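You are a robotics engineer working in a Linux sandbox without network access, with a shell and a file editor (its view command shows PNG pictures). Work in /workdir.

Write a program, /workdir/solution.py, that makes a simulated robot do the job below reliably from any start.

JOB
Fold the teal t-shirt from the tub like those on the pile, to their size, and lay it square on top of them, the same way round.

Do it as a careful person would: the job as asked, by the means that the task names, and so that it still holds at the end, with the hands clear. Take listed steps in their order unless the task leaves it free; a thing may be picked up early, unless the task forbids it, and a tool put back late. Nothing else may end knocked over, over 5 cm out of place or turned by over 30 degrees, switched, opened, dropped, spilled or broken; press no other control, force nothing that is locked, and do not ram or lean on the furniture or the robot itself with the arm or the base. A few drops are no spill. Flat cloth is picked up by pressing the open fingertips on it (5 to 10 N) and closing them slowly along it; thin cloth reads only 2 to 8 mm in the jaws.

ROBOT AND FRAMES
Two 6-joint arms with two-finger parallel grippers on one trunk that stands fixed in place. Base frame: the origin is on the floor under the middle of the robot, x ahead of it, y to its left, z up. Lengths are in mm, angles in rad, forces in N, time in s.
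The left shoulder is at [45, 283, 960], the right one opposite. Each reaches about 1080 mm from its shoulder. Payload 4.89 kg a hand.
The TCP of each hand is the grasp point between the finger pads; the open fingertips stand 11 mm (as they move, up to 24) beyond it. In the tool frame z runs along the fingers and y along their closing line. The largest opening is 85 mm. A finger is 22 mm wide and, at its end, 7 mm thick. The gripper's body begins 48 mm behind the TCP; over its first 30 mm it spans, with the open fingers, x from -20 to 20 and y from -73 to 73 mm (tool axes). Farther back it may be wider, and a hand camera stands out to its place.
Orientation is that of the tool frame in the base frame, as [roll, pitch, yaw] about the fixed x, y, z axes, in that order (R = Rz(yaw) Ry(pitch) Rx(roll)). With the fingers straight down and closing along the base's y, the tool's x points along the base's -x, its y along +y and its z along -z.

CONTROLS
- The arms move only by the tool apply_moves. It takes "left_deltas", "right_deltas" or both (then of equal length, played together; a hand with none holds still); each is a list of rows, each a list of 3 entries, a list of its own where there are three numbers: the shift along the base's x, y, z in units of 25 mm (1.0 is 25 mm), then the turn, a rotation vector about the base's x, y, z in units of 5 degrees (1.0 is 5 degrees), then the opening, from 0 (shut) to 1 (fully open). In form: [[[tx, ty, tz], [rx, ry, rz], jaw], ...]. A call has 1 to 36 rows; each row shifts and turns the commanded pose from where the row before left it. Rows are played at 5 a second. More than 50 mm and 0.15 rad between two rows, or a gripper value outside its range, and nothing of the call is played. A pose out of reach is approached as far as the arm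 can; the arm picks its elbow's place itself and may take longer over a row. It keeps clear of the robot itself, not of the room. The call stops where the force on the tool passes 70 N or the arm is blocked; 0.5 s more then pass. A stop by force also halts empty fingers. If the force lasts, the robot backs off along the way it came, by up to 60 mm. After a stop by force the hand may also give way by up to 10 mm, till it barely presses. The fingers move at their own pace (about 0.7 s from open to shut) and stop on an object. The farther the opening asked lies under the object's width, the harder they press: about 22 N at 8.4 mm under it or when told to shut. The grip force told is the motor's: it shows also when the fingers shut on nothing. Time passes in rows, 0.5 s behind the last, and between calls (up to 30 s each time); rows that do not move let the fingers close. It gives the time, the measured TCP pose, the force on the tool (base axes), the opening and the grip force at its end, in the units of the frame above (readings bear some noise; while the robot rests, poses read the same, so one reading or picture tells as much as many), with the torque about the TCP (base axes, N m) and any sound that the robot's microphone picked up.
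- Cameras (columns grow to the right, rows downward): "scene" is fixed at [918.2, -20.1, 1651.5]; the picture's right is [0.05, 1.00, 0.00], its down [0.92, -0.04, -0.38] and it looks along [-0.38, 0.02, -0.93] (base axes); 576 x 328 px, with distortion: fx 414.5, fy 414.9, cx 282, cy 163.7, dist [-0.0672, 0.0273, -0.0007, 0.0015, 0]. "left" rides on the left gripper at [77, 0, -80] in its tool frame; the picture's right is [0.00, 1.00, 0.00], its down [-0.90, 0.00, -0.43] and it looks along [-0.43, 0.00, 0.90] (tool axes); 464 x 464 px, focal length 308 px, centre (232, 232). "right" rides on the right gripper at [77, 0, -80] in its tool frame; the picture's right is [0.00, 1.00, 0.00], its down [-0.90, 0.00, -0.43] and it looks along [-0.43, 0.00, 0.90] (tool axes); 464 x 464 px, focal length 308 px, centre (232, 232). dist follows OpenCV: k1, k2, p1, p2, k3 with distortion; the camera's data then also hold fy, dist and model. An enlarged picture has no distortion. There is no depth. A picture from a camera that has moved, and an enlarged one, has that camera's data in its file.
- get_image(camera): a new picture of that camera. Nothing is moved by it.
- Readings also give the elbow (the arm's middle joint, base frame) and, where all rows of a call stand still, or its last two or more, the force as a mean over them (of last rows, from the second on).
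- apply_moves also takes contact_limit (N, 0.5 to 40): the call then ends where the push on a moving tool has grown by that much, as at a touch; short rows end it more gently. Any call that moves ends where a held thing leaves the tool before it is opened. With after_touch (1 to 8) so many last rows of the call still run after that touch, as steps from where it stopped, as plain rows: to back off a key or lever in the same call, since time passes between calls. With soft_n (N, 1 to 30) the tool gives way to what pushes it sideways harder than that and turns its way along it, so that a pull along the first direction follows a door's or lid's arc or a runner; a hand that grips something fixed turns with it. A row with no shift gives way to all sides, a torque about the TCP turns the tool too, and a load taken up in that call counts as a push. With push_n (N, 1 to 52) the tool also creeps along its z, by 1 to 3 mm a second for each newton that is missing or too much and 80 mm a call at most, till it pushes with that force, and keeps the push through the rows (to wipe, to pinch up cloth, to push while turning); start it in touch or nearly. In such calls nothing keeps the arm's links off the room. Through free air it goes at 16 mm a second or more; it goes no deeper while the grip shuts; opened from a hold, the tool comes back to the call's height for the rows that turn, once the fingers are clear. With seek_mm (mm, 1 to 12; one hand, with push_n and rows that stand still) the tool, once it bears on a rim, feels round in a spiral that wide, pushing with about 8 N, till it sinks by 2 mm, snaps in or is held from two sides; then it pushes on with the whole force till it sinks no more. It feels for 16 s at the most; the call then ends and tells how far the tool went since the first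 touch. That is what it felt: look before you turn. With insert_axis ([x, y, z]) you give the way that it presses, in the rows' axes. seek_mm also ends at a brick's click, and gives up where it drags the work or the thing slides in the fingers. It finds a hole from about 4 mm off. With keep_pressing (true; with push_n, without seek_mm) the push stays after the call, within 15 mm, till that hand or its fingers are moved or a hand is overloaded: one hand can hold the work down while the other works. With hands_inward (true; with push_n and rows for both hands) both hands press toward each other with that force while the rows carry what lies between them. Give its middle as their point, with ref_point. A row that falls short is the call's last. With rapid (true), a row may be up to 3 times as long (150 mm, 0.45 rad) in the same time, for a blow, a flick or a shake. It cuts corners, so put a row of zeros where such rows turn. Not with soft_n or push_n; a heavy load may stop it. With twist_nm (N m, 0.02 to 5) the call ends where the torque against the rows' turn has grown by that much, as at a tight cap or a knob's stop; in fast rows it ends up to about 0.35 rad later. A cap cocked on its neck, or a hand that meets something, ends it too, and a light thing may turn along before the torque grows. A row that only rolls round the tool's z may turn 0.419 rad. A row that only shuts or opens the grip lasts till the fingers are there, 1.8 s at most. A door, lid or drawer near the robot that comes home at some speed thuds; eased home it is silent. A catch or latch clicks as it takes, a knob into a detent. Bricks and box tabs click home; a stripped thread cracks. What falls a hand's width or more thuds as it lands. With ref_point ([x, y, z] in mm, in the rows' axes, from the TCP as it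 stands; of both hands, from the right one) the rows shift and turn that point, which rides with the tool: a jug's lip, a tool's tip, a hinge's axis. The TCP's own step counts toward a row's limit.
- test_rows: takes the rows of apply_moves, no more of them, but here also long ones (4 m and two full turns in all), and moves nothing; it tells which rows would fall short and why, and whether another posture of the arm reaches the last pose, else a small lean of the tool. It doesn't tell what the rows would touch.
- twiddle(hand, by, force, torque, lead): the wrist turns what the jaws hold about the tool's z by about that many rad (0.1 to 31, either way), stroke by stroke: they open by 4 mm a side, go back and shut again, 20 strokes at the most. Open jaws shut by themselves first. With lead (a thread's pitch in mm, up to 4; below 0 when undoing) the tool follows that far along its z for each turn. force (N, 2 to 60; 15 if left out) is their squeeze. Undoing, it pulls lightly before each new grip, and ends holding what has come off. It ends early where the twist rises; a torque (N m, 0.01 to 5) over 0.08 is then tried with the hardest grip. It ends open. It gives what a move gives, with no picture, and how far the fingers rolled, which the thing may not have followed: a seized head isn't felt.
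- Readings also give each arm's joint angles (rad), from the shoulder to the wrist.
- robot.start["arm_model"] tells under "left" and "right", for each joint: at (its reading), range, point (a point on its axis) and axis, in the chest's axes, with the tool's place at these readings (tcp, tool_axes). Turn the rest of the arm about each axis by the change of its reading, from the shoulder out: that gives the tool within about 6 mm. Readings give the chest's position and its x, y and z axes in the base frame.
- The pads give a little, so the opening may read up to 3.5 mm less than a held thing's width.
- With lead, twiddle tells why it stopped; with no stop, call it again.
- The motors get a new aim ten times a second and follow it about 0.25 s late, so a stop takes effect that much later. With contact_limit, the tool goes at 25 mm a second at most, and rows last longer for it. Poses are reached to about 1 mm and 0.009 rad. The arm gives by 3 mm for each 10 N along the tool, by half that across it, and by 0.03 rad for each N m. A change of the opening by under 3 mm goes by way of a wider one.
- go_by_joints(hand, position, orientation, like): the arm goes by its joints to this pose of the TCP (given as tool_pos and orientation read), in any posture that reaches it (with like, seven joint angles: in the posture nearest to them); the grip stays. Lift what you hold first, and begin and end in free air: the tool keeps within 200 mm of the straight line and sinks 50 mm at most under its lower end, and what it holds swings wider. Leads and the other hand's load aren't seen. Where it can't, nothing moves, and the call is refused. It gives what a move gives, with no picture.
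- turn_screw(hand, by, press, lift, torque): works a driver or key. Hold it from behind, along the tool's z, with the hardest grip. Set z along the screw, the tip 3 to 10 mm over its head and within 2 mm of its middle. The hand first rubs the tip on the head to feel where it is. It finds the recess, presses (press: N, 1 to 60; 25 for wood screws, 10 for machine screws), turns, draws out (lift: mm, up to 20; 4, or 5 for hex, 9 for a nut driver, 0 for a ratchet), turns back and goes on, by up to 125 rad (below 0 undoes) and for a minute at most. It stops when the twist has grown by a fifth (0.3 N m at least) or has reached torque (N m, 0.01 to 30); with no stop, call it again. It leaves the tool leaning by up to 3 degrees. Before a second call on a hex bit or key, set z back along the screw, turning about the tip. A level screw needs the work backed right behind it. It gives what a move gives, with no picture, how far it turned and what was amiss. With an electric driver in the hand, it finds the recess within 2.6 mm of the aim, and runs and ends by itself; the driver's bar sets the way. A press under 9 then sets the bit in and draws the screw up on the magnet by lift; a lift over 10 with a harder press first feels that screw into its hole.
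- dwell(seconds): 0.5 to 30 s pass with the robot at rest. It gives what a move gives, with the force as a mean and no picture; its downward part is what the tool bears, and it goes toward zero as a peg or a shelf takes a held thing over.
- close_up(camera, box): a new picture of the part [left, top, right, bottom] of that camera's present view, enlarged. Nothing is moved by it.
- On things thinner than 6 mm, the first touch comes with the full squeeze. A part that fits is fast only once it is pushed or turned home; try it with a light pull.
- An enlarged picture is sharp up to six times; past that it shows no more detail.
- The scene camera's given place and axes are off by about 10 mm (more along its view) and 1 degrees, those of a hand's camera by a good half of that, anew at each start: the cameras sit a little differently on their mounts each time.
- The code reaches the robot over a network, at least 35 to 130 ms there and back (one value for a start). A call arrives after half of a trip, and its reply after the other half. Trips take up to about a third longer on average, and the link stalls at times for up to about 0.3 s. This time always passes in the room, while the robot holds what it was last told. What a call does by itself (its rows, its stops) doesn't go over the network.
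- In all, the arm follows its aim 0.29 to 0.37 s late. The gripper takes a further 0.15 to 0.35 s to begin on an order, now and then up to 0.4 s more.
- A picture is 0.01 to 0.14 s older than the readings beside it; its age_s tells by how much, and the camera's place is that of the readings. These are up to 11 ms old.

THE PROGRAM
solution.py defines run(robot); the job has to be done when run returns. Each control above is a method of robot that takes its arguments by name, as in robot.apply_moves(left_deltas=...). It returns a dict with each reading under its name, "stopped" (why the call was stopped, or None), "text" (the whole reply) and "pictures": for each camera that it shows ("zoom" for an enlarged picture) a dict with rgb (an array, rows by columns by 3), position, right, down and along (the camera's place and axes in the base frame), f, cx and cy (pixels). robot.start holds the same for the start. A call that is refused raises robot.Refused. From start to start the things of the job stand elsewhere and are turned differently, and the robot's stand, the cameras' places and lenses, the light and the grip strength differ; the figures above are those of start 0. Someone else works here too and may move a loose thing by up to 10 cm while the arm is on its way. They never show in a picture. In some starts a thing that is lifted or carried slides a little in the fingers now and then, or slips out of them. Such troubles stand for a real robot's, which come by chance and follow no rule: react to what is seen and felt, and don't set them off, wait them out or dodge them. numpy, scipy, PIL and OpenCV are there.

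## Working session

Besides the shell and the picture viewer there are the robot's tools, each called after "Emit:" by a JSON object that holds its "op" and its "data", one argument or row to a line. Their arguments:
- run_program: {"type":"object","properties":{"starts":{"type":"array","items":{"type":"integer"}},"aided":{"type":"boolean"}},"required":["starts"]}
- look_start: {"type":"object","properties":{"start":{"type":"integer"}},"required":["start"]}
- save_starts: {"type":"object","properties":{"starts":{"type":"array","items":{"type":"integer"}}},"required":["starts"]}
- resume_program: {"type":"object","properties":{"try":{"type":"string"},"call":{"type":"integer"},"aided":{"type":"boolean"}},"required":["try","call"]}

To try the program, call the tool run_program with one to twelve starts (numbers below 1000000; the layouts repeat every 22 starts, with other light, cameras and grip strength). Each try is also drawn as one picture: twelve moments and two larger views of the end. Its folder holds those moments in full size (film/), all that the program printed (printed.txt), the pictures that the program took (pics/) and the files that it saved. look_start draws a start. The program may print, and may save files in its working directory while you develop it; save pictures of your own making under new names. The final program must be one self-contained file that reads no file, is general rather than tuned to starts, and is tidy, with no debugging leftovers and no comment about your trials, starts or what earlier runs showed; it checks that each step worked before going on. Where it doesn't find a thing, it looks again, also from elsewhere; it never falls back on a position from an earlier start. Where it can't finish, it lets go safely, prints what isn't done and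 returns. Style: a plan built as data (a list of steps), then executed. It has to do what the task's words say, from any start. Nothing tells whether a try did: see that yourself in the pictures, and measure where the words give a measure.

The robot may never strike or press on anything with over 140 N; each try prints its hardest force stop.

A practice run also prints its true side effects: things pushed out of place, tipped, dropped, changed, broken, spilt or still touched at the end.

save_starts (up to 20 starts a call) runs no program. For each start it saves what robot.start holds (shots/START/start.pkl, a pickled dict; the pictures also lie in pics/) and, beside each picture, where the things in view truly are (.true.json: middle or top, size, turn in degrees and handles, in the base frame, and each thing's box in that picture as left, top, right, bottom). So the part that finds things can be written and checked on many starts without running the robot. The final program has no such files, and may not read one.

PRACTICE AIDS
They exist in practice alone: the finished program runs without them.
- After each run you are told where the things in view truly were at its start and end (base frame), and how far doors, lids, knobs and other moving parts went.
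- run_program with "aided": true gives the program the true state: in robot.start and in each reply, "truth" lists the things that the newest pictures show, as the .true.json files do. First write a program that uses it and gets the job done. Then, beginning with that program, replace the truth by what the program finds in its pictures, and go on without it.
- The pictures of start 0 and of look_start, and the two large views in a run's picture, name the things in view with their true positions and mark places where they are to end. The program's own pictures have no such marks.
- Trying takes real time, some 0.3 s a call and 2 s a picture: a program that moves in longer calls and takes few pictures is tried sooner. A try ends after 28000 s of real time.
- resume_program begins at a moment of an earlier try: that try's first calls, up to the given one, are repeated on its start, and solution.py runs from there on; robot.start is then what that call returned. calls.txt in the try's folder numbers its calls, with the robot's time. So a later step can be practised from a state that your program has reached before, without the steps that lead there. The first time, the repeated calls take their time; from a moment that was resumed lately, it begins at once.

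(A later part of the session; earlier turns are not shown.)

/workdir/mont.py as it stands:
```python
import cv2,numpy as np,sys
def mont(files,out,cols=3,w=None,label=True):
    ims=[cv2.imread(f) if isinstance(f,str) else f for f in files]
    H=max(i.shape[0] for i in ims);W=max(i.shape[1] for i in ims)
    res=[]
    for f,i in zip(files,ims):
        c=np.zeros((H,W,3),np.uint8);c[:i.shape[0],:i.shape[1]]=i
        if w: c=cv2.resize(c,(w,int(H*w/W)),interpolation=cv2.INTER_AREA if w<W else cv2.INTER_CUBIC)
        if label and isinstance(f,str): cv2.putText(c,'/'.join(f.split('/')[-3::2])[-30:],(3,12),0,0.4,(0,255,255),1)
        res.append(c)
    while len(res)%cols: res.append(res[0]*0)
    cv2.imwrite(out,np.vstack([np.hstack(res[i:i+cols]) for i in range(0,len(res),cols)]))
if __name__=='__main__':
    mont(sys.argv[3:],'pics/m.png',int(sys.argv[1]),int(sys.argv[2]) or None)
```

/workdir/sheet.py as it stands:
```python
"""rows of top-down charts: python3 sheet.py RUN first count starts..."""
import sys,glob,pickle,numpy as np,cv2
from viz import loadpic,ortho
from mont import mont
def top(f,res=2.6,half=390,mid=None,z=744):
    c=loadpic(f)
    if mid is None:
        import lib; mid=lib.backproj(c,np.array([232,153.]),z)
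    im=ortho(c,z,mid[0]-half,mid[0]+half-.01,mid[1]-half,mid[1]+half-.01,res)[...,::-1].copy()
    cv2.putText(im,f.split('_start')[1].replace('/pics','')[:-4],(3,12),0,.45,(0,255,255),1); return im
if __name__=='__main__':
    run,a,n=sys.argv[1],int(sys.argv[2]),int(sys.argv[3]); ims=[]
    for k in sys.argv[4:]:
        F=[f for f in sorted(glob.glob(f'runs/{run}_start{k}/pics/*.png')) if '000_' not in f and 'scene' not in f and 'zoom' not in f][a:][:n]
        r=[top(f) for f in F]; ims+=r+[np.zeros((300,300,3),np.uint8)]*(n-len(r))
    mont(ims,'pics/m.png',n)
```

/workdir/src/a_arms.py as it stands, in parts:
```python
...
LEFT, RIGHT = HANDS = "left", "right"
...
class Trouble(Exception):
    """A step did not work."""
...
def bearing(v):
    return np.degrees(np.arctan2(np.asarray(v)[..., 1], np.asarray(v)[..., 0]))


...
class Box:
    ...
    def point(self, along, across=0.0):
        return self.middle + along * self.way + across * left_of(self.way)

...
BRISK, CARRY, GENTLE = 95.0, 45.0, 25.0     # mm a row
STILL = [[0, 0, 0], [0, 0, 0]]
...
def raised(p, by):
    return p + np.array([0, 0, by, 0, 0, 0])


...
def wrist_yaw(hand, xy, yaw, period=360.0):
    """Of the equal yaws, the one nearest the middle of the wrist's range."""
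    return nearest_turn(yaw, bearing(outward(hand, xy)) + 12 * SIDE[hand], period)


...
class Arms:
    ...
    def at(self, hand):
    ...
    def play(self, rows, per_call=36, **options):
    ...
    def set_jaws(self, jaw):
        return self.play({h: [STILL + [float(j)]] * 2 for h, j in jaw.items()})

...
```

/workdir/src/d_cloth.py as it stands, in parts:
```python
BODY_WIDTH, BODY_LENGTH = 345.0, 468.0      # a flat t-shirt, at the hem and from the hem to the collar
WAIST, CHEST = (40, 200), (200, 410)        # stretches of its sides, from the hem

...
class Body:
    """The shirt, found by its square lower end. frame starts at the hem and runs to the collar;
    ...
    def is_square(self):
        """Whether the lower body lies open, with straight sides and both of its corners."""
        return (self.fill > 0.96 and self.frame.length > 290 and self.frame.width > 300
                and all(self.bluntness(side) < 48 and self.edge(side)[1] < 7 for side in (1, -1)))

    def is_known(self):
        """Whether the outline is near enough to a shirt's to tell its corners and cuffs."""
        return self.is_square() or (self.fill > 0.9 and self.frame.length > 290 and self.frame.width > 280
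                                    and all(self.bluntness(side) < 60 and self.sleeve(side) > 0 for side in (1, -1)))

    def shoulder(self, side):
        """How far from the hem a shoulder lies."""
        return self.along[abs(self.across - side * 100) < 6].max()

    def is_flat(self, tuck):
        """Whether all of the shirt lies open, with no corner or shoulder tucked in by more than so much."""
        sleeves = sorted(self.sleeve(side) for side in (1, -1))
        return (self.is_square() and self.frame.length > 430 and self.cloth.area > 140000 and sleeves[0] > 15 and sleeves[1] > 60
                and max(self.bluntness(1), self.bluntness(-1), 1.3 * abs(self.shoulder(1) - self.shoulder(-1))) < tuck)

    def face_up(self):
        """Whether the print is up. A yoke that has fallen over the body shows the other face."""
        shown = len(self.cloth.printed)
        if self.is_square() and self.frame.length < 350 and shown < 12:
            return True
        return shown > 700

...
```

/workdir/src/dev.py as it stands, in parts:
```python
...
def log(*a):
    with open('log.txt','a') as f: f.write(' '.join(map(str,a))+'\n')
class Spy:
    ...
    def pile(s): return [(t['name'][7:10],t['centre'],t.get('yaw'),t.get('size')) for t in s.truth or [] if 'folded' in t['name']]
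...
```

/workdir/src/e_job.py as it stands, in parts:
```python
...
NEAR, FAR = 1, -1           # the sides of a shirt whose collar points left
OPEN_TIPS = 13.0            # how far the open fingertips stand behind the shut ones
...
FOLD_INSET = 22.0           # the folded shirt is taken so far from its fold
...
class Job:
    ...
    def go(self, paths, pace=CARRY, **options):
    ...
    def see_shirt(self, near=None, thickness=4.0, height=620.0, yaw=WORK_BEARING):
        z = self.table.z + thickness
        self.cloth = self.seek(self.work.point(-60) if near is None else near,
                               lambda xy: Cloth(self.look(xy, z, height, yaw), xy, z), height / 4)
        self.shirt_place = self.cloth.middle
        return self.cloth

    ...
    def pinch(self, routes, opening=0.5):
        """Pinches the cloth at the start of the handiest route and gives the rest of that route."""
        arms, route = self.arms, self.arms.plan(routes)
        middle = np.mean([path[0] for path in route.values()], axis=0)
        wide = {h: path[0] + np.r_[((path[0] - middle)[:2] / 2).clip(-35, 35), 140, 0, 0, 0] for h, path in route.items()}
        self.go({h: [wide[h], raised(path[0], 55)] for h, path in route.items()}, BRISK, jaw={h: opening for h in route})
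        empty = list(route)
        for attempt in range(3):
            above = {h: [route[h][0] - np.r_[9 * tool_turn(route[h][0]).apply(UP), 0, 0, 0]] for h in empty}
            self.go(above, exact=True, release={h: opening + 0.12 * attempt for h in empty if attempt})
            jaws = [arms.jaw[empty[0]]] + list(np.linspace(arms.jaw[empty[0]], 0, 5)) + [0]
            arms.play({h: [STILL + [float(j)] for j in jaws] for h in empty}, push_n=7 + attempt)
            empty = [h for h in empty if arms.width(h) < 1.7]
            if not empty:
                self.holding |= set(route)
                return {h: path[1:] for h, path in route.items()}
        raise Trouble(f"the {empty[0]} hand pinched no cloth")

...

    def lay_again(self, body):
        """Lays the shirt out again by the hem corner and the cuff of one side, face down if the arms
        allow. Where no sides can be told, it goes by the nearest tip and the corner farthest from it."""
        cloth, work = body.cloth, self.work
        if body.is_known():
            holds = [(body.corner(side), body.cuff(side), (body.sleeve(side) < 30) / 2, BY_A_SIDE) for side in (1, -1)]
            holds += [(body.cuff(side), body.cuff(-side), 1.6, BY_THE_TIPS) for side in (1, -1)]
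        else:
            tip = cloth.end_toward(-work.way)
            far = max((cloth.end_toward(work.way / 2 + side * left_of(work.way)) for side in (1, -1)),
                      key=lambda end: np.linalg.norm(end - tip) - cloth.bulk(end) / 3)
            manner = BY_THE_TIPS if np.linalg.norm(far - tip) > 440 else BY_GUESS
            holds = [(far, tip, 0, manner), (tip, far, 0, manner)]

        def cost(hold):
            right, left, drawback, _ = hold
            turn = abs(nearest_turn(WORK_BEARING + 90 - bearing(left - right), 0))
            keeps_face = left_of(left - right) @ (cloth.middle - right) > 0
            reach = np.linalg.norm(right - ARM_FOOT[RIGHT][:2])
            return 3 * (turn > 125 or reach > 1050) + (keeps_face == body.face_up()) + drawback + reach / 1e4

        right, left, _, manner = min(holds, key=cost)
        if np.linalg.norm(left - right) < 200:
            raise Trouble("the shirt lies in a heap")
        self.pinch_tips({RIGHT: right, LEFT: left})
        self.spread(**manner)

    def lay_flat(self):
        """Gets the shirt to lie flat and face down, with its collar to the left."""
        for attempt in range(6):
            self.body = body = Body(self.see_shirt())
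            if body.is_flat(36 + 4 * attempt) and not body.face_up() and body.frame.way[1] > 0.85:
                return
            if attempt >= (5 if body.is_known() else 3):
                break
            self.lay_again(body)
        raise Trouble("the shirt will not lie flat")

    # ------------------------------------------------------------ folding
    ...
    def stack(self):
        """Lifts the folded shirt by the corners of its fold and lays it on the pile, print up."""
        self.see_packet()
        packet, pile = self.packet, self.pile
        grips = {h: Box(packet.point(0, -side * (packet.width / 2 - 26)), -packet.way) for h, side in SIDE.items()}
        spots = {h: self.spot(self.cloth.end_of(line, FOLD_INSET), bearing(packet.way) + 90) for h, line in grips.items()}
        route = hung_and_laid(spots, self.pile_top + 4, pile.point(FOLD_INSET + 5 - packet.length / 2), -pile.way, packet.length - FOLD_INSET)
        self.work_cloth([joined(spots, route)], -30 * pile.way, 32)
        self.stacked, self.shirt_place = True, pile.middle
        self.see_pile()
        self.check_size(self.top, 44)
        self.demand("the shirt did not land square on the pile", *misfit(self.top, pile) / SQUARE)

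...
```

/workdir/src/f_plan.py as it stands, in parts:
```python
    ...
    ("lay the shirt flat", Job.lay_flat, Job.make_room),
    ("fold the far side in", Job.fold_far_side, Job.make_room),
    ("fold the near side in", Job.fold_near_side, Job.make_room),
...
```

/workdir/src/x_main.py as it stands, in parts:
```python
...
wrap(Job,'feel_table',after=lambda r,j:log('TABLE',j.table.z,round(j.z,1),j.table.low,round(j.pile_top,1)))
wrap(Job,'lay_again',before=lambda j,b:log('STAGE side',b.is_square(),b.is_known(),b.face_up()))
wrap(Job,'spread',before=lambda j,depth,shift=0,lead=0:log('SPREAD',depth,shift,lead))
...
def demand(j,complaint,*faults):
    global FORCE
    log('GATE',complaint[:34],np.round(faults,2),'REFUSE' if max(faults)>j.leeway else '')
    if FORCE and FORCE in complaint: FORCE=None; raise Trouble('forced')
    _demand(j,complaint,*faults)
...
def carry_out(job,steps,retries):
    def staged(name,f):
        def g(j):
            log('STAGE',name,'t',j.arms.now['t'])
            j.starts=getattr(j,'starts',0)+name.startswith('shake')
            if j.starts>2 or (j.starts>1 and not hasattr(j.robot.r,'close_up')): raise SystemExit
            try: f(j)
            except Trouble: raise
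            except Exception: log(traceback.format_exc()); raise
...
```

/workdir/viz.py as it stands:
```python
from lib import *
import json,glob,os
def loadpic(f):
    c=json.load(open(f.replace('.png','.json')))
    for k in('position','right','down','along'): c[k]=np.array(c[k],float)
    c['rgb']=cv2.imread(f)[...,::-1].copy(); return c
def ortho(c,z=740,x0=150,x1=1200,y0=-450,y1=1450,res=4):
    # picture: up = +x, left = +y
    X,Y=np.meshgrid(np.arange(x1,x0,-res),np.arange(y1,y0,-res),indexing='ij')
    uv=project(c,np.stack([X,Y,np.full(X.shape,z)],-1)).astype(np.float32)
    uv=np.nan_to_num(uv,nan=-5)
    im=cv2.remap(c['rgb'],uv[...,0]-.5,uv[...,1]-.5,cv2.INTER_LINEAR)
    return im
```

View /workdir/pics/m.png

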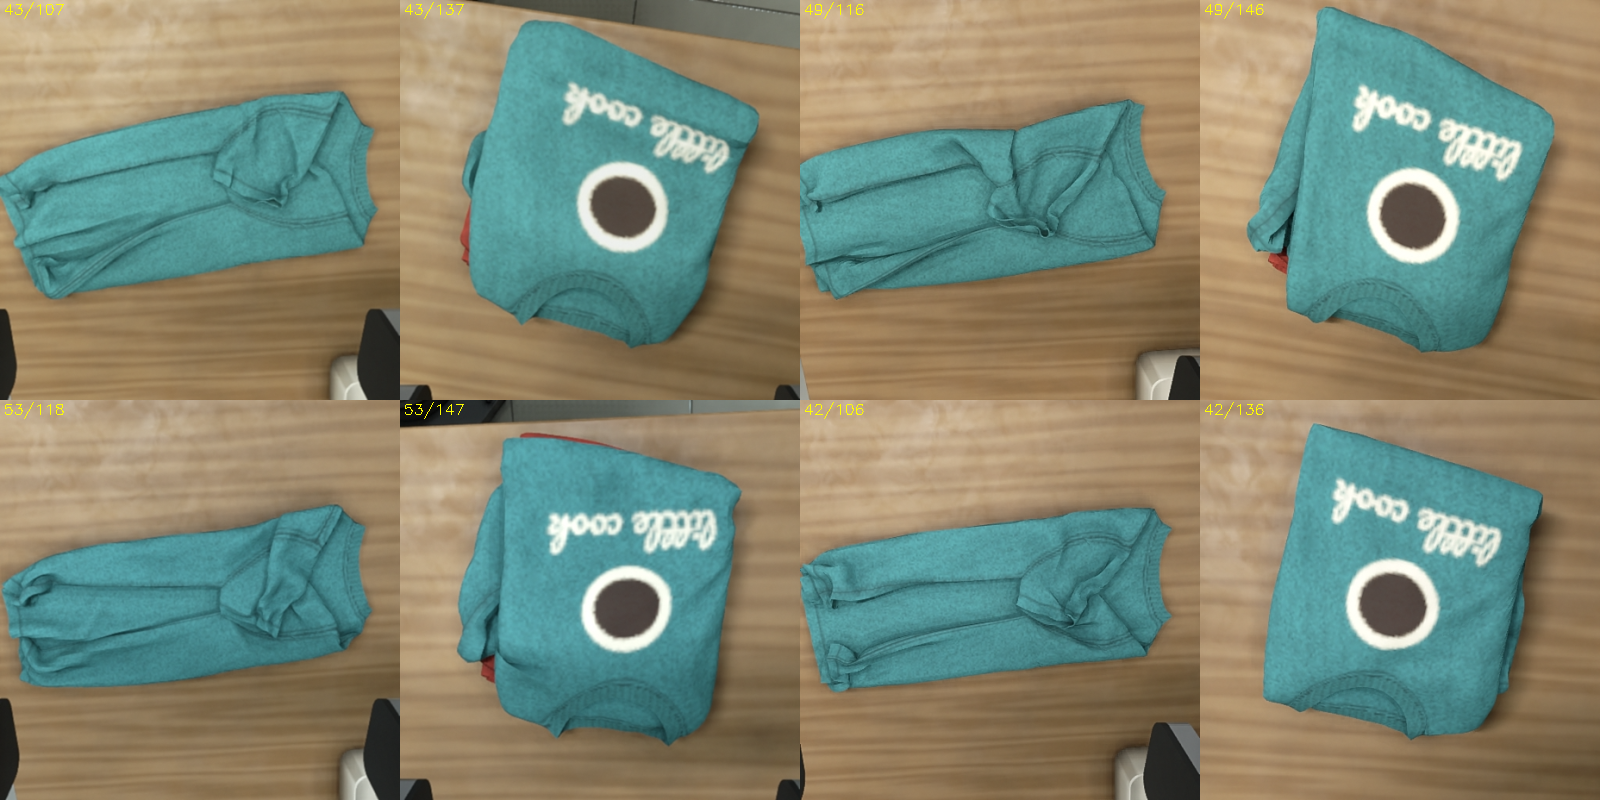

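```bash
cd /workdir; python3 sheet.py 024 13 6 41; cp pics/m.png pics/m1.png; python3 sheet.py 024 13 5 34 51; cp pics/m.png pics/m2.png; python3 - <<'EOF'
import cv2,numpy as np
a=cv2.imread('pics/m1.png'); b=cv2.imread('pics/m2.png'); b=np.pad(b,[(0,0),(0,a.shape[1]-b.shape[1]),(0,0)]); cv2.imwrite('pics/m.png',np.vstack([a,b]))
EOF
```

```text
(no output)
```

View /workdir/pics/m.png

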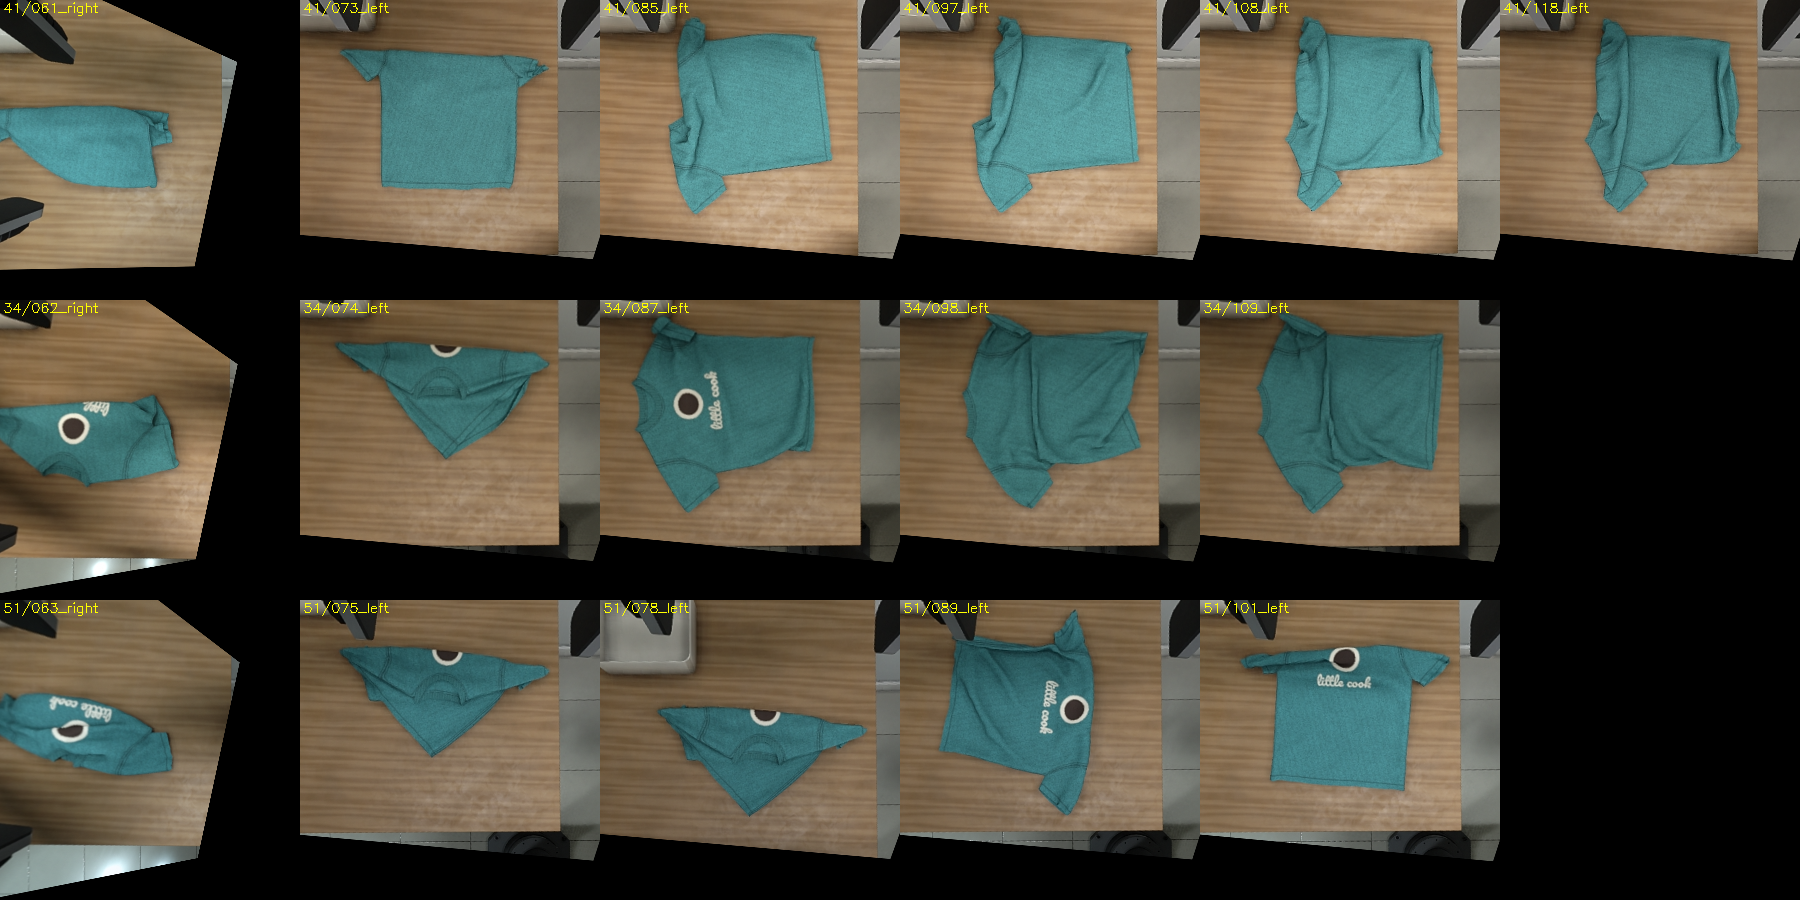

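```bash
cd /workdir; rm -rf src_024; cp -r src src_024; python3 - <<'EOF'
import re
p='src/e_job.py'; s=open(p).read()
def rep(a,b):
    global s
    assert s.count(a)==1,a
    s=s.replace(a,b)
rep("""            arms.play({h: [STILL + [float(j)] for j in jaws] for h in empty}, push_n=7 + attempt)
""","""            if arms.play({h: [STILL + [float(j)] for j in jaws] for h in empty}, push_n=7 + attempt):
                arms.set_jaws({h: 0 for h in empty})
""")
rep('''    def lay_again(self, body):
        """Lays the shirt out again by the hem corner and the cuff of one side, face down if the arms
        allow. Where no sides can be told, it goes by the nearest tip and the corner farthest from it."""
''','''    def lay_again(self, body, turn_over):
        """Lays the shirt out again by the hem corner and the cuff of one side, turning it over if asked
        and the arms allow. Where no sides can be told, it goes by the nearest tip and the corner farthest from it."""
''')
rep("(keeps_face == body.face_up())","(keeps_face == turn_over)")
rep('''        """Gets the shirt to lie flat and face down, with its collar to the left."""
        for attempt in range(6):
            self.body = body = Body(self.see_shirt())
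            if body.is_flat(36 + 4 * attempt) and not body.face_up() and body.frame.way[1] > 0.85:
                return
            if attempt >= (5 if body.is_known() else 3):
                break
            self.lay_again(body)
        raise Trouble("the shirt will not lie flat")
''','''        """Gets the shirt to lie flat and face down, with its collar to the left. A tuck that outlasts
        one more laying out is shaken out by the other side."""
        misses = 0
        for attempt in range(8):
            self.body = body = Body(self.see_shirt())
            in_position = body.is_known() and not body.face_up() and body.frame.way[1] > 0.85
            if in_position and body.is_flat(36 + 3 * attempt):
                return
            if attempt >= (7 if body.is_known() else 3):
                break
            misses = misses + 1 if in_position else 0
            self.lay_again(body, body.face_up() or misses > 1)
        raise Trouble("the shirt will not lie flat")

    def stroke(self, xy, by):
        """Presses the open fingertips of the left hand on the cloth and slides it a little."""
        spot = raised(self.spot(xy, wrist_yaw(LEFT, xy, bearing(by), 180)), -OPEN_TIPS)
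        self.go({LEFT: [raised(spot, 110), raised(spot, 45)]}, BRISK, jaw={LEFT: 1.0})
        self.go({LEFT: [raised(spot, 9)]}, exact=True)
        self.go({LEFT: [self.arms.at(LEFT) + np.r_[by, 0, 0, 0, 0]]}, 10, exact=True, push_n=4)
        self.go({LEFT: [raised(self.arms.at(LEFT), 70)]}, exact=True)

    def smooth_out(self):
        """Strokes the shoulders away from the hem, to open any pleat across the chest."""
        body, frame = self.body, self.body.frame
        if STROKES == 1:
            if BODY_LENGTH - frame.length > 4:
                self.stroke(frame.point(frame.length - 55), (BODY_LENGTH + 18 - frame.length) * frame.way)
        else:
            for side in (FAR, NEAR):
                slack = SHOULDER_LENGTH - body.shoulder(side)
                if slack > 8:
                    self.stroke(frame.point(body.shoulder(side) - 42, side * 100), (slack + 10) * frame.way)
        self.body = Body(self.see_shirt())
        if not self.body.is_flat(60):
            raise Trouble("the shirt does not lie flat")
''')
rep("pile.point(FOLD_INSET + 5 - packet.length / 2)","pile.point(FOLD_INSET + 5 - packet.length / 2, -3)")
open(p,'w').write(s)
p='src/d_cloth.py'; s=open(p).read()
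rep("WAIST, CHEST =","SHOULDER_LENGTH = 448.0                     # from the hem to a shoulder\nWAIST, CHEST =")
open(p,'w').write(s)
p='src/f_plan.py'; s=open(p).read()
rep('''    ("fold the far side in"''','''    ("smooth the shirt out", Job.smooth_out, Job.lay_flat),
    ("fold the far side in"''')
open(p,'w').write(s)
p='src/x_main.py'; s=open(p).read()
rep("before=lambda j,b:log('STAGE side',b.is_square(),b.is_known(),b.face_up())","before=lambda j,b,t:log('STAGE side',b.is_square(),b.is_known(),b.face_up(),t)")
rep("""    global FORCE
    FORCE={41:'does not lie square',44:'has not the pile',7:'does not lie square',9:'did not land'}.get(k)
    log('VARIANT force',FORCE)""","""    global FORCE,STROKES
    FORCE=None; STROKES=1 if k in (0,2,4,6,8,10) else 2
    log('VARIANT strokes',STROKES)""")
rep("if j.starts>2 or (j.starts>1 and not hasattr(j.robot.r,'close_up')): raise SystemExit","if j.starts>1: raise SystemExit")
open(p,'w').write(s)
EOF
./mk.sh a_arms.py b_sight.py c_table.py d_cloth.py e_job.py f_plan.py dev.py x_main.py; cat dry.py | head -90
```

```text
"""kinematic stand-in with drawn pictures, to catch slips of the pen and reach problems before a real try"""
import sys,os,importlib.util,numpy as np,pickle,json,glob,cv2,inspect
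from scipy.spatial.transform import Rotation as Rot
import lib; from viz import loadpic
sp=importlib.util.spec_from_file_location('s','solution.py'); S=importlib.util.module_from_spec(sp); sp.loader.exec_module(S)
import t_opt
TB=pickle.load(open('tb.pkl','rb'))
H=[(0,172),(270,160),(262,192),(340,245),(425,135),(467,55),(452,0)]
TEE=np.array(H+[(a,-b) for a,b in H[::-1]],float)-(233,0)
def rect(l,w): return np.array([(-l,-w),(l,-w),(l,w),(-l,w)])/2
class Fake:
    class Refused(Exception): pass
    def __init__(s,k,script):
        s.k=k; s.script=script
        s.start=pickle.load(open(f'shots/{k}/start.pkl','rb')); s.st=dict(s.start); s.st['text']='t'; s.n=0; s.calls=0
        s.P=[loadpic(f) for f in sorted(glob.glob(f'keep/020_start{k}/pics/*.png')) if '000_' not in f][:9]
        s.tub=S.Box(*TB[k]['tub'],240,190); s.shape=None; s.minsep=1e9
    def apply_moves(s,**kw):
        s.calls+=1; bad=set(); tr={}; LK={}; clr=99; wall=99
        for h in('left','right'):
            rows=kw.get(h+'_deltas')
            p=np.array(s.st[h+'_tool_pos'],float);R=Rot.from_euler('xyz',s.st[h+'_orientation']);m=3 if kw.get('rapid') else 1
            tr[h]=[p-R.apply([0,0,240])]
            LK[h]=[t_opt.links2(h,p,R.as_matrix())]
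            if rows is None: continue
            assert 1<=len(rows)<=36; json.dumps(rows)
            if kw.get('contact_limit',9)<=3 and len(kw)>2: rows=rows[:len(rows)//3]
            q0=lib.ik(h,p,R.as_matrix()); tr[h]=[]; LK[h]=[]
            for d,w,j in rows:
                assert np.linalg.norm(d)*25<=50*m and np.radians(np.linalg.norm(w)*5)<=.15*m and 0<=j<=1,(d,w,j)
                p+=np.array(d)*25;R=Rot.from_rotvec(np.array(w)*5,degrees=True)*R; tr[h].append(p-R.apply([0,0,240]))
                r=lib.ik(h,p,R.as_matrix())
                LK[h].append(t_opt.links2(h,p,R.as_matrix())); wall=min(wall,TB[s.k]['high'][0]-(LK[h][-1][0][:,0]+LK[h][-1][1]).max())
                clr=min(clr,(p+R.apply([77,0,-85]))[2]-28-740,(p+R.apply([[a,b,-48] for a in(-20,20) for b in(-73,73)]))[:,2].min()-740)
                if r is None: bad.add((h,'none')); continue
                q,st=r
                for nm,c in dict(stretch=st>.99,q4=q[3]>2.8,q5=not -1.1<q[4]<4.7,q6=not .3<q[5]<2.84,q7=abs(q[6])>3.0 or (q0 and abs(q[6]-q0[0][6])>2),q2=not -1.6<q[1]<1.9,low=p[2]<750,near=p[0]<230).items():
                    if c: bad.add((h,nm))
                q0=r
            if kw.get('push_n'): p[2]-=6
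            s.st['stopped']=None
            if s.stage.startswith('feel') and 'contact_limit' in kw: p[2]=751; s.st['stopped']='touch'
            s.st[h+'_tool_pos']=p.tolist();s.st[h+'_orientation']=R.as_euler('xyz').tolist();s.st[h+'_width']=max(4,j*85);n=len(rows)
        sep=np.linalg.norm(np.array(tr['left'])-np.array(tr['right']),axis=1).min()
        g=min(t_opt.gap2(LK['left'][min(i,len(LK['left'])-1)],LK['right'][min(i,len(LK['right'])-1)]) for i in range(n))
        if g<35: bad.add(('gap',round(g)))
        if clr<15: bad.add(('table',round(clr)))
        if wall<50: bad.add(('wall',round(wall)))
        if bad: print(s.k,'call',s.calls,s.stage[:14],[f.function for f in inspect.stack()[1:8] if f.function not in('play','move','go','g','experiment','apply_moves','run','<module>')],bad,np.round(s.st['left_tool_pos']),np.round(s.st['right_tool_pos']))
        s.st['t']=round(s.st['t']+n*.2+.7+(1.8 if kw.get('push_n') else 0),1); return dict(s.st)
    def dwell(s,seconds): s.st['stopped']=None; return dict(s.st)
    def get_image(s,camera):
        s.n+=1
        if s.n<=len(s.P): return {'pictures':{camera:s.P[s.n-1]}}
        p=np.array(s.st[camera+'_tool_pos']);R=Rot.from_euler('xyz',s.st[camera+'_orientation'])
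        c=dict(position=p+R.apply([77,0,-80]),right=R.apply([0,1,0]),down=R.apply([-.903,0,-.429]),along=R.apply([-.429,0,.903]),f=308.2,cx=232.,cy=232.)
        im=np.zeros((464,464,3),np.uint8); im[:]=(160,128,88)
        for xy,z,col in s.script(s,[f for f in inspect.stack()[1:24]]):
            cv2.fillPoly(im,[(np.nan_to_num(lib.project(c,np.c_[xy,np.full(len(xy),z)]))*8).astype(np.int32)],col,cv2.LINE_AA,3)
        c['rgb']=im; return {'pictures':{camera:c}}
TEAL=(60,140,135)
def put(B,xy): return np.array([B.point(*q) for q in xy])
def script(s,stack):
    j=[f.frame.f_locals['self'] for f in stack if isinstance(f.frame.f_locals.get('self'),S.Job)][0]; W=j.work; T=j.table
    names=[f.function for f in stack]
    if 'see_tub' in names:
        if j.tub_home is not None: s.tub=j.tub
        return [(put(s.tub,rect(240,190)),810,(230,230,230))]
    st=s.stage; WH=(230,230,220); c=s.col; RED=(200,60,50)
    if stack[[f.function for f in stack].index('seek')].frame.f_locals.get('found') is None if 'seek' in names else True: s.i+=1
    line=S.Box((max(T.low[0]+230,500)+60,T.low[1]+385),(110,530)); lz=np.array([(-240,0),(-100,60),(245,10),(245,-10),(-100,-60)])
    def tee(way,mid,up,lo=-999,hi=999,top=999):
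        F=S.Box(mid,way); t=TEE.copy(); t[:,1]=t[:,1].clip(lo,hi); t[:,0]=t[:,0].clip(None,top)
        return [(put(F,t),744,TEAL)]+[(put(S.Box(F.point(97),way),rect(60,60)),744,WH)]*up
    pile=[(put(j.pile,rect(227,202)),j.pile_z,RED),(put(S.Box(j.pile.point(-50),j.pile.way),rect(60,60)),j.pile_z,WH)]
    if j.stacked: return pile+[(put(S.Box(j.pile.point(3,-12),S.heading(S.bearing(j.pile.way)+3)),rect(238,205)),788,TEAL),(put(S.Box(j.pile.point(-20),j.pile.way),rect(60,60)),788,WH)]
    if 'see_pile' in names: return pile
    if st.startswith('shake'): return [([put(S.Box(TB[s.k]['shirt'],(1,1)),rect(200,150)),put(line,lz),put(line,lz)][s.i-1],744,TEAL)]
    if st.startswith('lay the shirt flat'): return tee(W.way,W.point(45),0,top=125) if c==1 else tee(S.heading(-95),W.point(5,10),0)
    way=S.heading(95); mid=W.point(5,35)
    if st.startswith('side'): return tee(way,mid,0)
    if st.startswith('fold the far'): return tee(way,mid,0,-100,999)
    if st.startswith('fold the near'): return tee(way,mid,0,-100,98)
    if st.startswith('make'): return [(put(S.Box(j.shirt_place,(1,1)),rect(200,150)),744,TEAL)]
    return [(put(j.packet,rect(232,203)),754,TEAL)]
if __name__=='__main__':
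  import time
  if os.path.exists('log.txt'): os.remove('log.txt')
  lg=S.log
  for k in map(int,sys.argv[1:]):
```

```bash
cd /workdir; python3 - <<'EOF'
s=open('dry.py').read()
s=s.replace("if st.startswith('side'): return tee(way,mid,0)","if st.startswith('side') or st.startswith('smooth'): return tee(way,mid,0)")
s=s.replace("import t_opt\n","import t_opt\nS.SHOULDER_LENGTH=470; S.BODY_LENGTH=480\n",1)
s=s.replace("j.pile.point(3,-12)","j.pile.point(1,-4)")
open('dry.py','w').write(s)
EOF
timeout 550 python3 dry.py 0 7 9 19 2>&1 | cut -c1-200 | tail -30; grep -A12 "STAGE smooth" log.txt | cut -c1-130 | head -28
```

```text
0 call 12 feel the table ['feel_table', 'carry_out'] {('left', 'low')} [535. 380. 751.] [ 430. -355. 1103.]
0 PRINT The shirt lies folded on the pile.
0 t 263.2 pics 28 cpu 5
7 call 12 feel the table ['feel_table', 'carry_out'] {('left', 'low')} [625. 630. 751.] [ 430. -105. 1102.]
7 PRINT The shirt lies folded on the pile.
7 t 272.7 pics 28 cpu 5
9 call 12 feel the table ['feel_table', 'carry_out'] {('left', 'low')} [625. 545. 751.] [ 430. -205. 1107.]
9 PRINT The shirt lies folded on the pile.
9 t 267.5 pics 28 cpu 5
19 call 12 feel the table ['feel_table', 'carry_out'] {('left', 'low')} [535. 180. 751.] [ 430. -555. 1113.]
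19 call 63 fold the far s ['work_cloth', 'fold_in'] {('table', 12)} [536. 110. 779.] [ 586. -213.  771.]
19 call 64 fold the far s ['let_go', 'work_cloth', 'fold_in'] {('table', 12)} [496. 107. 895.] [ 546. -216.  887.]
19 PRINT The shirt lies folded on the pile.
19 t 272.0 pics 28 cpu 5
STAGE smooth the shirt out t 135.6
#67 t=138.1 real=3 n=9 l=[501,387,796] F=[0,0,0] w=85.0  
#68 t=139.4 real=3 n=3 l=[501,387,760] F=[0,0,0] w=85.0  
#69 t=142.9 real=3 n=5 push_n l=[498,419,754] F=[0,0,0] w=85.0  
#70 t=144.4 real=3 n=4 l=[498,419,824] F=[0,0,0] w=85.0  
#71 t=146.9 real=3 n=9 l=[487,183,1275] F=[0,0,0] w=85.0 r=[430,-355,1103] F=[0,-1,0] w=34.0  
#72 pic left
BODY fill 1.01 [544,-22] way 96.0 466x337 A 161 blunt [3, 3] stray [1, 1] slv [71, 78] print 0 sh [442, 446]
STAGE fold the far side in t 146.9
FLAT 15:-170/174 60:-168/171 120:-166/168 180:-162/164 240:-160/162 300:-222/218 360:-217/221 410:-153/156
plan 0.2s strain [0.0, 0.0, 0.0, 0.0, 0.0]
    r [701,5,740,181,-26,0] [680,3,772,183,-16,0] [649,0,783,185,1,-1] [620,-2,772,185,27,3] [597,-5,754,185,50,5]
    l [738,331,740,13,-14,-3] [699,328,802,13,-10,-1] [639,322,821,13,0,0] [585,317,802,13,15,1] [540,313,758,13,28,3]
--
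STAGE smooth the shirt out t 129.9
#66 t=132.4 real=8 n=9 l=[720,644,796] F=[0,0,0] w=85.0  
#67 t=133.7 real=8 n=3 l=[720,644,760] F=[0,0,0] w=85.0  
#68 t=137.4 real=8 n=6 push_n l=[718,677,754] F=[0,0,0] w=85.0  
#69 t=138.9 real=8 n=4 l=[718,677,824] F=[0,0,0] w=85.0  
#70 t=140.6 real=8 n=5 l=[520,639,796] F=[0,0,0] w=85.0  
#71 t=141.9 real=8 n=3 l=[520,639,760] F=[0,0,0] w=85.0  
#72 t=145.4 real=8 n=5 push_n l=[519,666,754] F=[0,0,0] w=85.0  
#73 t=146.9 real=8 n=4 l=[519,666,824] F=[0,0,0] w=85.0  
#74 t=149.2 real=8 n=8 l=[577,433,1273] F=[0,0,0] w=85.0 r=[430,-105,1102] F=[0,0,0] w=34.0  
#75 pic left
BODY fill 1.01 [641,234] way 93.0 473x340 A 165 blunt [5, 10] stray [1, 1] slv [84, 68] print 0 sh [453, 447]
STAGE fold the far side in t 149.2
--
```

Emit:
{"op": "run_program", "data": {
  "starts": [0,1,2,3,4,5,6,7,8,9,10,11],
  "aided": true
}}

```text
start 0: the program ran to its end; ended at 290 s after 128 calls; force stops 0; side effects: none; picture: runs/025_start0/film.png
truly, at the start (base frame, mm): teal t-shirt middle [806.0, 35.0, 777.0], its own corners (two of the hem, then the upper outer ends) [[820.0, -47.0, 742.0], [780.0, 31.0, 741.0], [896.0, 85.0, 741.0], [750.0, -40.0, 742.0]], the middle of its top edge [847.0, 134.0, 742.0], 16% lying open; washing tub middle [479.0, 142.0, 775.0], turned 24.0 degrees
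truly, at the end (base frame, mm): teal t-shirt middle [469.0, 832.0, 797.0], its own corners (two of the hem, then the upper outer ends) [[562.0, 953.0, 774.0], [554.0, 800.0, 796.0], [503.0, 885.0, 803.0], [497.0, 832.0, 800.0]], the middle of its top edge [596.0, 834.0, 782.0], 28% lying open

start 1: the program ran to its end; ended at 301 s after 128 calls; force stops 0; side effects: none; picture: runs/025_start1/film.png
truly, at the start (base frame, mm): teal t-shirt middle [772.0, 19.0, 777.0], its own corners (two of the hem, then the upper outer ends) [[745.0, -59.0, 742.0], [747.0, 28.0, 741.0], [875.0, 20.0, 741.0], [687.0, -21.0, 742.0]], the middle of its top edge [855.0, 87.0, 742.0], 16% lying open; washing tub middle [442.0, 89.0, 775.0], turned 10.0 degrees
truly, at the end (base frame, mm): teal t-shirt middle [478.0, 835.0, 796.0], its own corners (two of the hem, then the upper outer ends) [[494.0, 934.0, 783.0], [582.0, 790.0, 791.0], [525.0, 833.0, 797.0], [560.0, 861.0, 793.0]], the middle of its top edge [604.0, 888.0, 777.0], 29% lying open

start 2: the program ran to its end; ended at 308 s after 132 calls; force stops 0; side effects: none; picture: runs/025_start2/film.png
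truly, at the start (base frame, mm): teal t-shirt middle [765.0, -29.0, 777.0], its own corners (two of the hem, then the upper outer ends) [[775.0, -112.0, 742.0], [739.0, -32.0, 741.0], [857.0, 16.0, 741.0], [705.0, -102.0, 742.0]], the middle of its top edge [810.0, 67.0, 742.0], 16% lying open; washing tub middle [480.0, 41.0, 775.0], turned 8.0 degrees
truly, at the end (base frame, mm): teal t-shirt middle [421.0, 755.0, 798.0], its own corners (two of the hem, then the upper outer ends) [[523.0, 805.0, 783.0], [486.0, 686.0, 785.0], [462.0, 729.0, 802.0], [437.0, 731.0, 808.0]], the middle of its top edge [537.0, 719.0, 781.0], 26% lying open

start 3: the program ran to its end; ended at 365 s after 156 calls; force stops 0; side effects: none; picture: runs/025_start3/film.png
truly, at the start (base frame, mm): teal t-shirt middle [660.0, -15.0, 777.0], its own corners (two of the hem, then the upper outer ends) [[635.0, -94.0, 741.0], [635.0, -6.0, 741.0], [763.0, -12.0, 741.0], [575.0, -56.0, 742.0]], the middle of its top edge [741.0, 54.0, 742.0], 16% lying open; washing tub middle [415.0, 16.0, 775.0], turned 7.0 degrees
truly, at the end (base frame, mm): teal t-shirt middle [447.0, 770.0, 797.0], its own corners (two of the hem, then the upper outer ends) [[512.0, 845.0, 787.0], [524.0, 717.0, 783.0], [494.0, 771.0, 785.0], [518.0, 802.0, 794.0]], the middle of its top edge [562.0, 844.0, 768.0], 30% lying open

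start 4: the program ran to its end; ended at 317 s after 132 calls; force stops 0; side effects: none; picture: runs/025_start4/film.png
truly, at the start (base frame, mm): teal t-shirt middle [729.0, 123.0, 777.0], its own corners (two of the hem, then the upper outer ends) [[740.0, 41.0, 742.0], [703.0, 121.0, 741.0], [821.0, 170.0, 741.0], [670.0, 50.0, 742.0]], the middle of its top edge [773.0, 221.0, 742.0], 16% lying open; washing tub middle [439.0, 174.0, 775.0], turned -2.0 degrees
truly, at the end (base frame, mm): teal t-shirt middle [451.0, 854.0, 797.0], its own corners (two of the hem, then the upper outer ends) [[478.0, 953.0, 783.0], [553.0, 839.0, 792.0], [488.0, 825.0, 799.0], [517.0, 844.0, 811.0]], the middle of its top edge [565.0, 915.0, 773.0], 28% lying open

start 5: the program ran to its end; ended at 332 s after 136 calls; force stops 0; side effects: none; picture: runs/025_start5/film.png
truly, at the start (base frame, mm): teal t-shirt middle [775.0, 190.0, 777.0], its own corners (two of the hem, then the upper outer ends) [[735.0, 118.0, 742.0], [753.0, 204.0, 741.0], [877.0, 173.0, 741.0], [684.0, 167.0, 742.0]], the middle of its top edge [869.0, 242.0, 742.0], 16% lying open; washing tub middle [487.0, 320.0, 775.0], turned 17.0 degrees
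truly, at the end (base frame, mm): teal t-shirt middle [504.0, 952.0, 797.0], its own corners (two of the hem, then the upper outer ends) [[609.0, 1045.0, 783.0], [585.0, 878.0, 788.0], [554.0, 987.0, 795.0], [551.0, 947.0, 794.0]], the middle of its top edge [626.0, 915.0, 782.0], 27% lying open

start 6: the program ran to its end; ended at 311 s after 132 calls; force stops 0; side effects: none; picture: runs/025_start6/film.png
truly, at the start (base frame, mm): teal t-shirt middle [704.0, 50.0, 777.0], its own corners (two of the hem, then the upper outer ends) [[682.0, -30.0, 742.0], [679.0, 58.0, 741.0], [806.0, 57.0, 741.0], [621.0, 5.0, 742.0]], the middle of its top edge [782.0, 122.0, 742.0], 16% lying open; washing tub middle [405.0, 116.0, 775.0], turned 19.0 degrees
truly, at the end (base frame, mm): teal t-shirt middle [388.0, 815.0, 797.0], its own corners (two of the hem, then the upper outer ends) [[447.0, 933.0, 785.0], [457.0, 746.0, 790.0], [411.0, 882.0, 797.0], [457.0, 809.0, 807.0]], the middle of its top edge [516.0, 820.0, 770.0], 28% lying open

start 7: the program ran to its end; ended at 330 s after 136 calls; force stops 0; side effects: ts tub was pushed out of place; picture: runs/025_start7/film.png
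truly, at the start (base frame, mm): teal t-shirt middle [866.0, 281.0, 777.0], its own corners (two of the hem, then the upper outer ends) [[836.0, 204.0, 742.0], [842.0, 291.0, 741.0], [969.0, 276.0, 741.0], [779.0, 246.0, 742.0]], the middle of its top edge [952.0, 344.0, 742.0], 16% lying open; washing tub middle [527.0, 326.0, 775.0], turned -27.0 degrees
truly, at the end (base frame, mm): teal t-shirt middle [712.0, 324.0, 780.0], its own corners (two of the hem, then the upper outer ends) [[797.0, 361.0, 742.0], [750.0, 307.0, 800.0], [708.0, 358.0, 788.0], [722.0, 333.0, 798.0]], the middle of its top edge [793.0, 305.0, 797.0], 13% lying open; folded red t-shirt middle [515.0, 1132.0, 771.0], turned -75.0 degrees; folded yellow t-shirt middle [526.0, 1135.0, 750.0], turned -78.0 degrees

start 8: the program ran to its end; ended at 351 s after 141 calls; force stops 0; side effects: none; picture: runs/025_start8/film.png
truly, at the start (base frame, mm): teal t-shirt middle [702.0, 300.0, 777.0], its own corners (two of the hem, then the upper outer ends) [[685.0, 219.0, 742.0], [677.0, 307.0, 741.0], [805.0, 313.0, 741.0], [622.0, 252.0, 742.0]], the middle of its top edge [777.0, 376.0, 743.0], 16% lying open; washing tub middle [412.0, 339.0, 775.0], turned -22.0 degrees
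truly, at the end (base frame, mm): teal t-shirt middle [433.0, 1130.0, 799.0], its own corners (two of the hem, then the upper outer ends) [[531.0, 1221.0, 786.0], [500.0, 1081.0, 786.0], [458.0, 1157.0, 794.0], [487.0, 1073.0, 811.0]], the middle of its top edge [555.0, 1090.0, 783.0], 28% lying open

start 9: the program ran to its end; ended at 323 s after 136 calls; force stops 0; side effects: none; picture: runs/025_start9/film.png
truly, at the start (base frame, mm): teal t-shirt middle [869.0, 190.0, 777.0], its own corners (two of the hem, then the upper outer ends) [[890.0, 110.0, 741.0], [843.0, 184.0, 741.0], [954.0, 248.0, 741.0], [819.0, 110.0, 742.0]], the middle of its top edge [901.0, 292.0, 742.0], 16% lying open; washing tub middle [590.0, 314.0, 775.0], turned 17.0 degrees
truly, at the end (base frame, mm): teal t-shirt middle [546.0, 1027.0, 797.0], its own corners (two of the hem, then the upper outer ends) [[601.0, 1153.0, 783.0], [620.0, 978.0, 791.0], [570.0, 1071.0, 800.0], [612.0, 997.0, 802.0]], the middle of its top edge [675.0, 1055.0, 768.0], 29% lying open

start 10: the program ran to its end; ended at 309 s after 132 calls; force stops 0; side effects: none; picture: runs/025_start10/film.png
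truly, at the start (base frame, mm): teal t-shirt middle [796.0, 97.0, 777.0], its own corners (two of the hem, then the upper outer ends) [[812.0, 16.0, 742.0], [770.0, 92.0, 741.0], [884.0, 149.0, 741.0], [742.0, 20.0, 742.0]], the middle of its top edge [834.0, 197.0, 743.0], 16% lying open; washing tub middle [418.0, 186.0, 775.0], turned -17.0 degrees
truly, at the end (base frame, mm): teal t-shirt middle [471.0, 937.0, 796.0], its own corners (two of the hem, then the upper outer ends) [[535.0, 1026.0, 784.0], [569.0, 910.0, 794.0], [479.0, 924.0, 789.0], [539.0, 960.0, 807.0]], the middle of its top edge [600.0, 955.0, 780.0], 28% lying open

start 11: the program ran to its end; ended at 220 s after 91 calls; force stops 0; side effects: ts tub was pushed out of place; picture: runs/025_start11/film.png
truly, at the start (base frame, mm): teal t-shirt middle [757.0, 133.0, 777.0], its own corners (two of the hem, then the upper outer ends) [[727.0, 55.0, 742.0], [733.0, 143.0, 741.0], [860.0, 128.0, 741.0], [670.0, 97.0, 742.0]], the middle of its top edge [843.0, 196.0, 743.0], 16% lying open; washing tub middle [479.0, 198.0, 775.0], turned 17.0 degrees
truly, at the end (base frame, mm): teal t-shirt middle [575.0, 226.0, 745.0], its own corners (two of the hem, then the upper outer ends) [[724.0, 43.0, 746.0], [532.0, -1.0, 742.0], [291.0, 247.0, 743.0], [728.0, 347.0, 770.0]], the middle of its top edge [508.0, 420.0, 742.0], 85% lying open
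```

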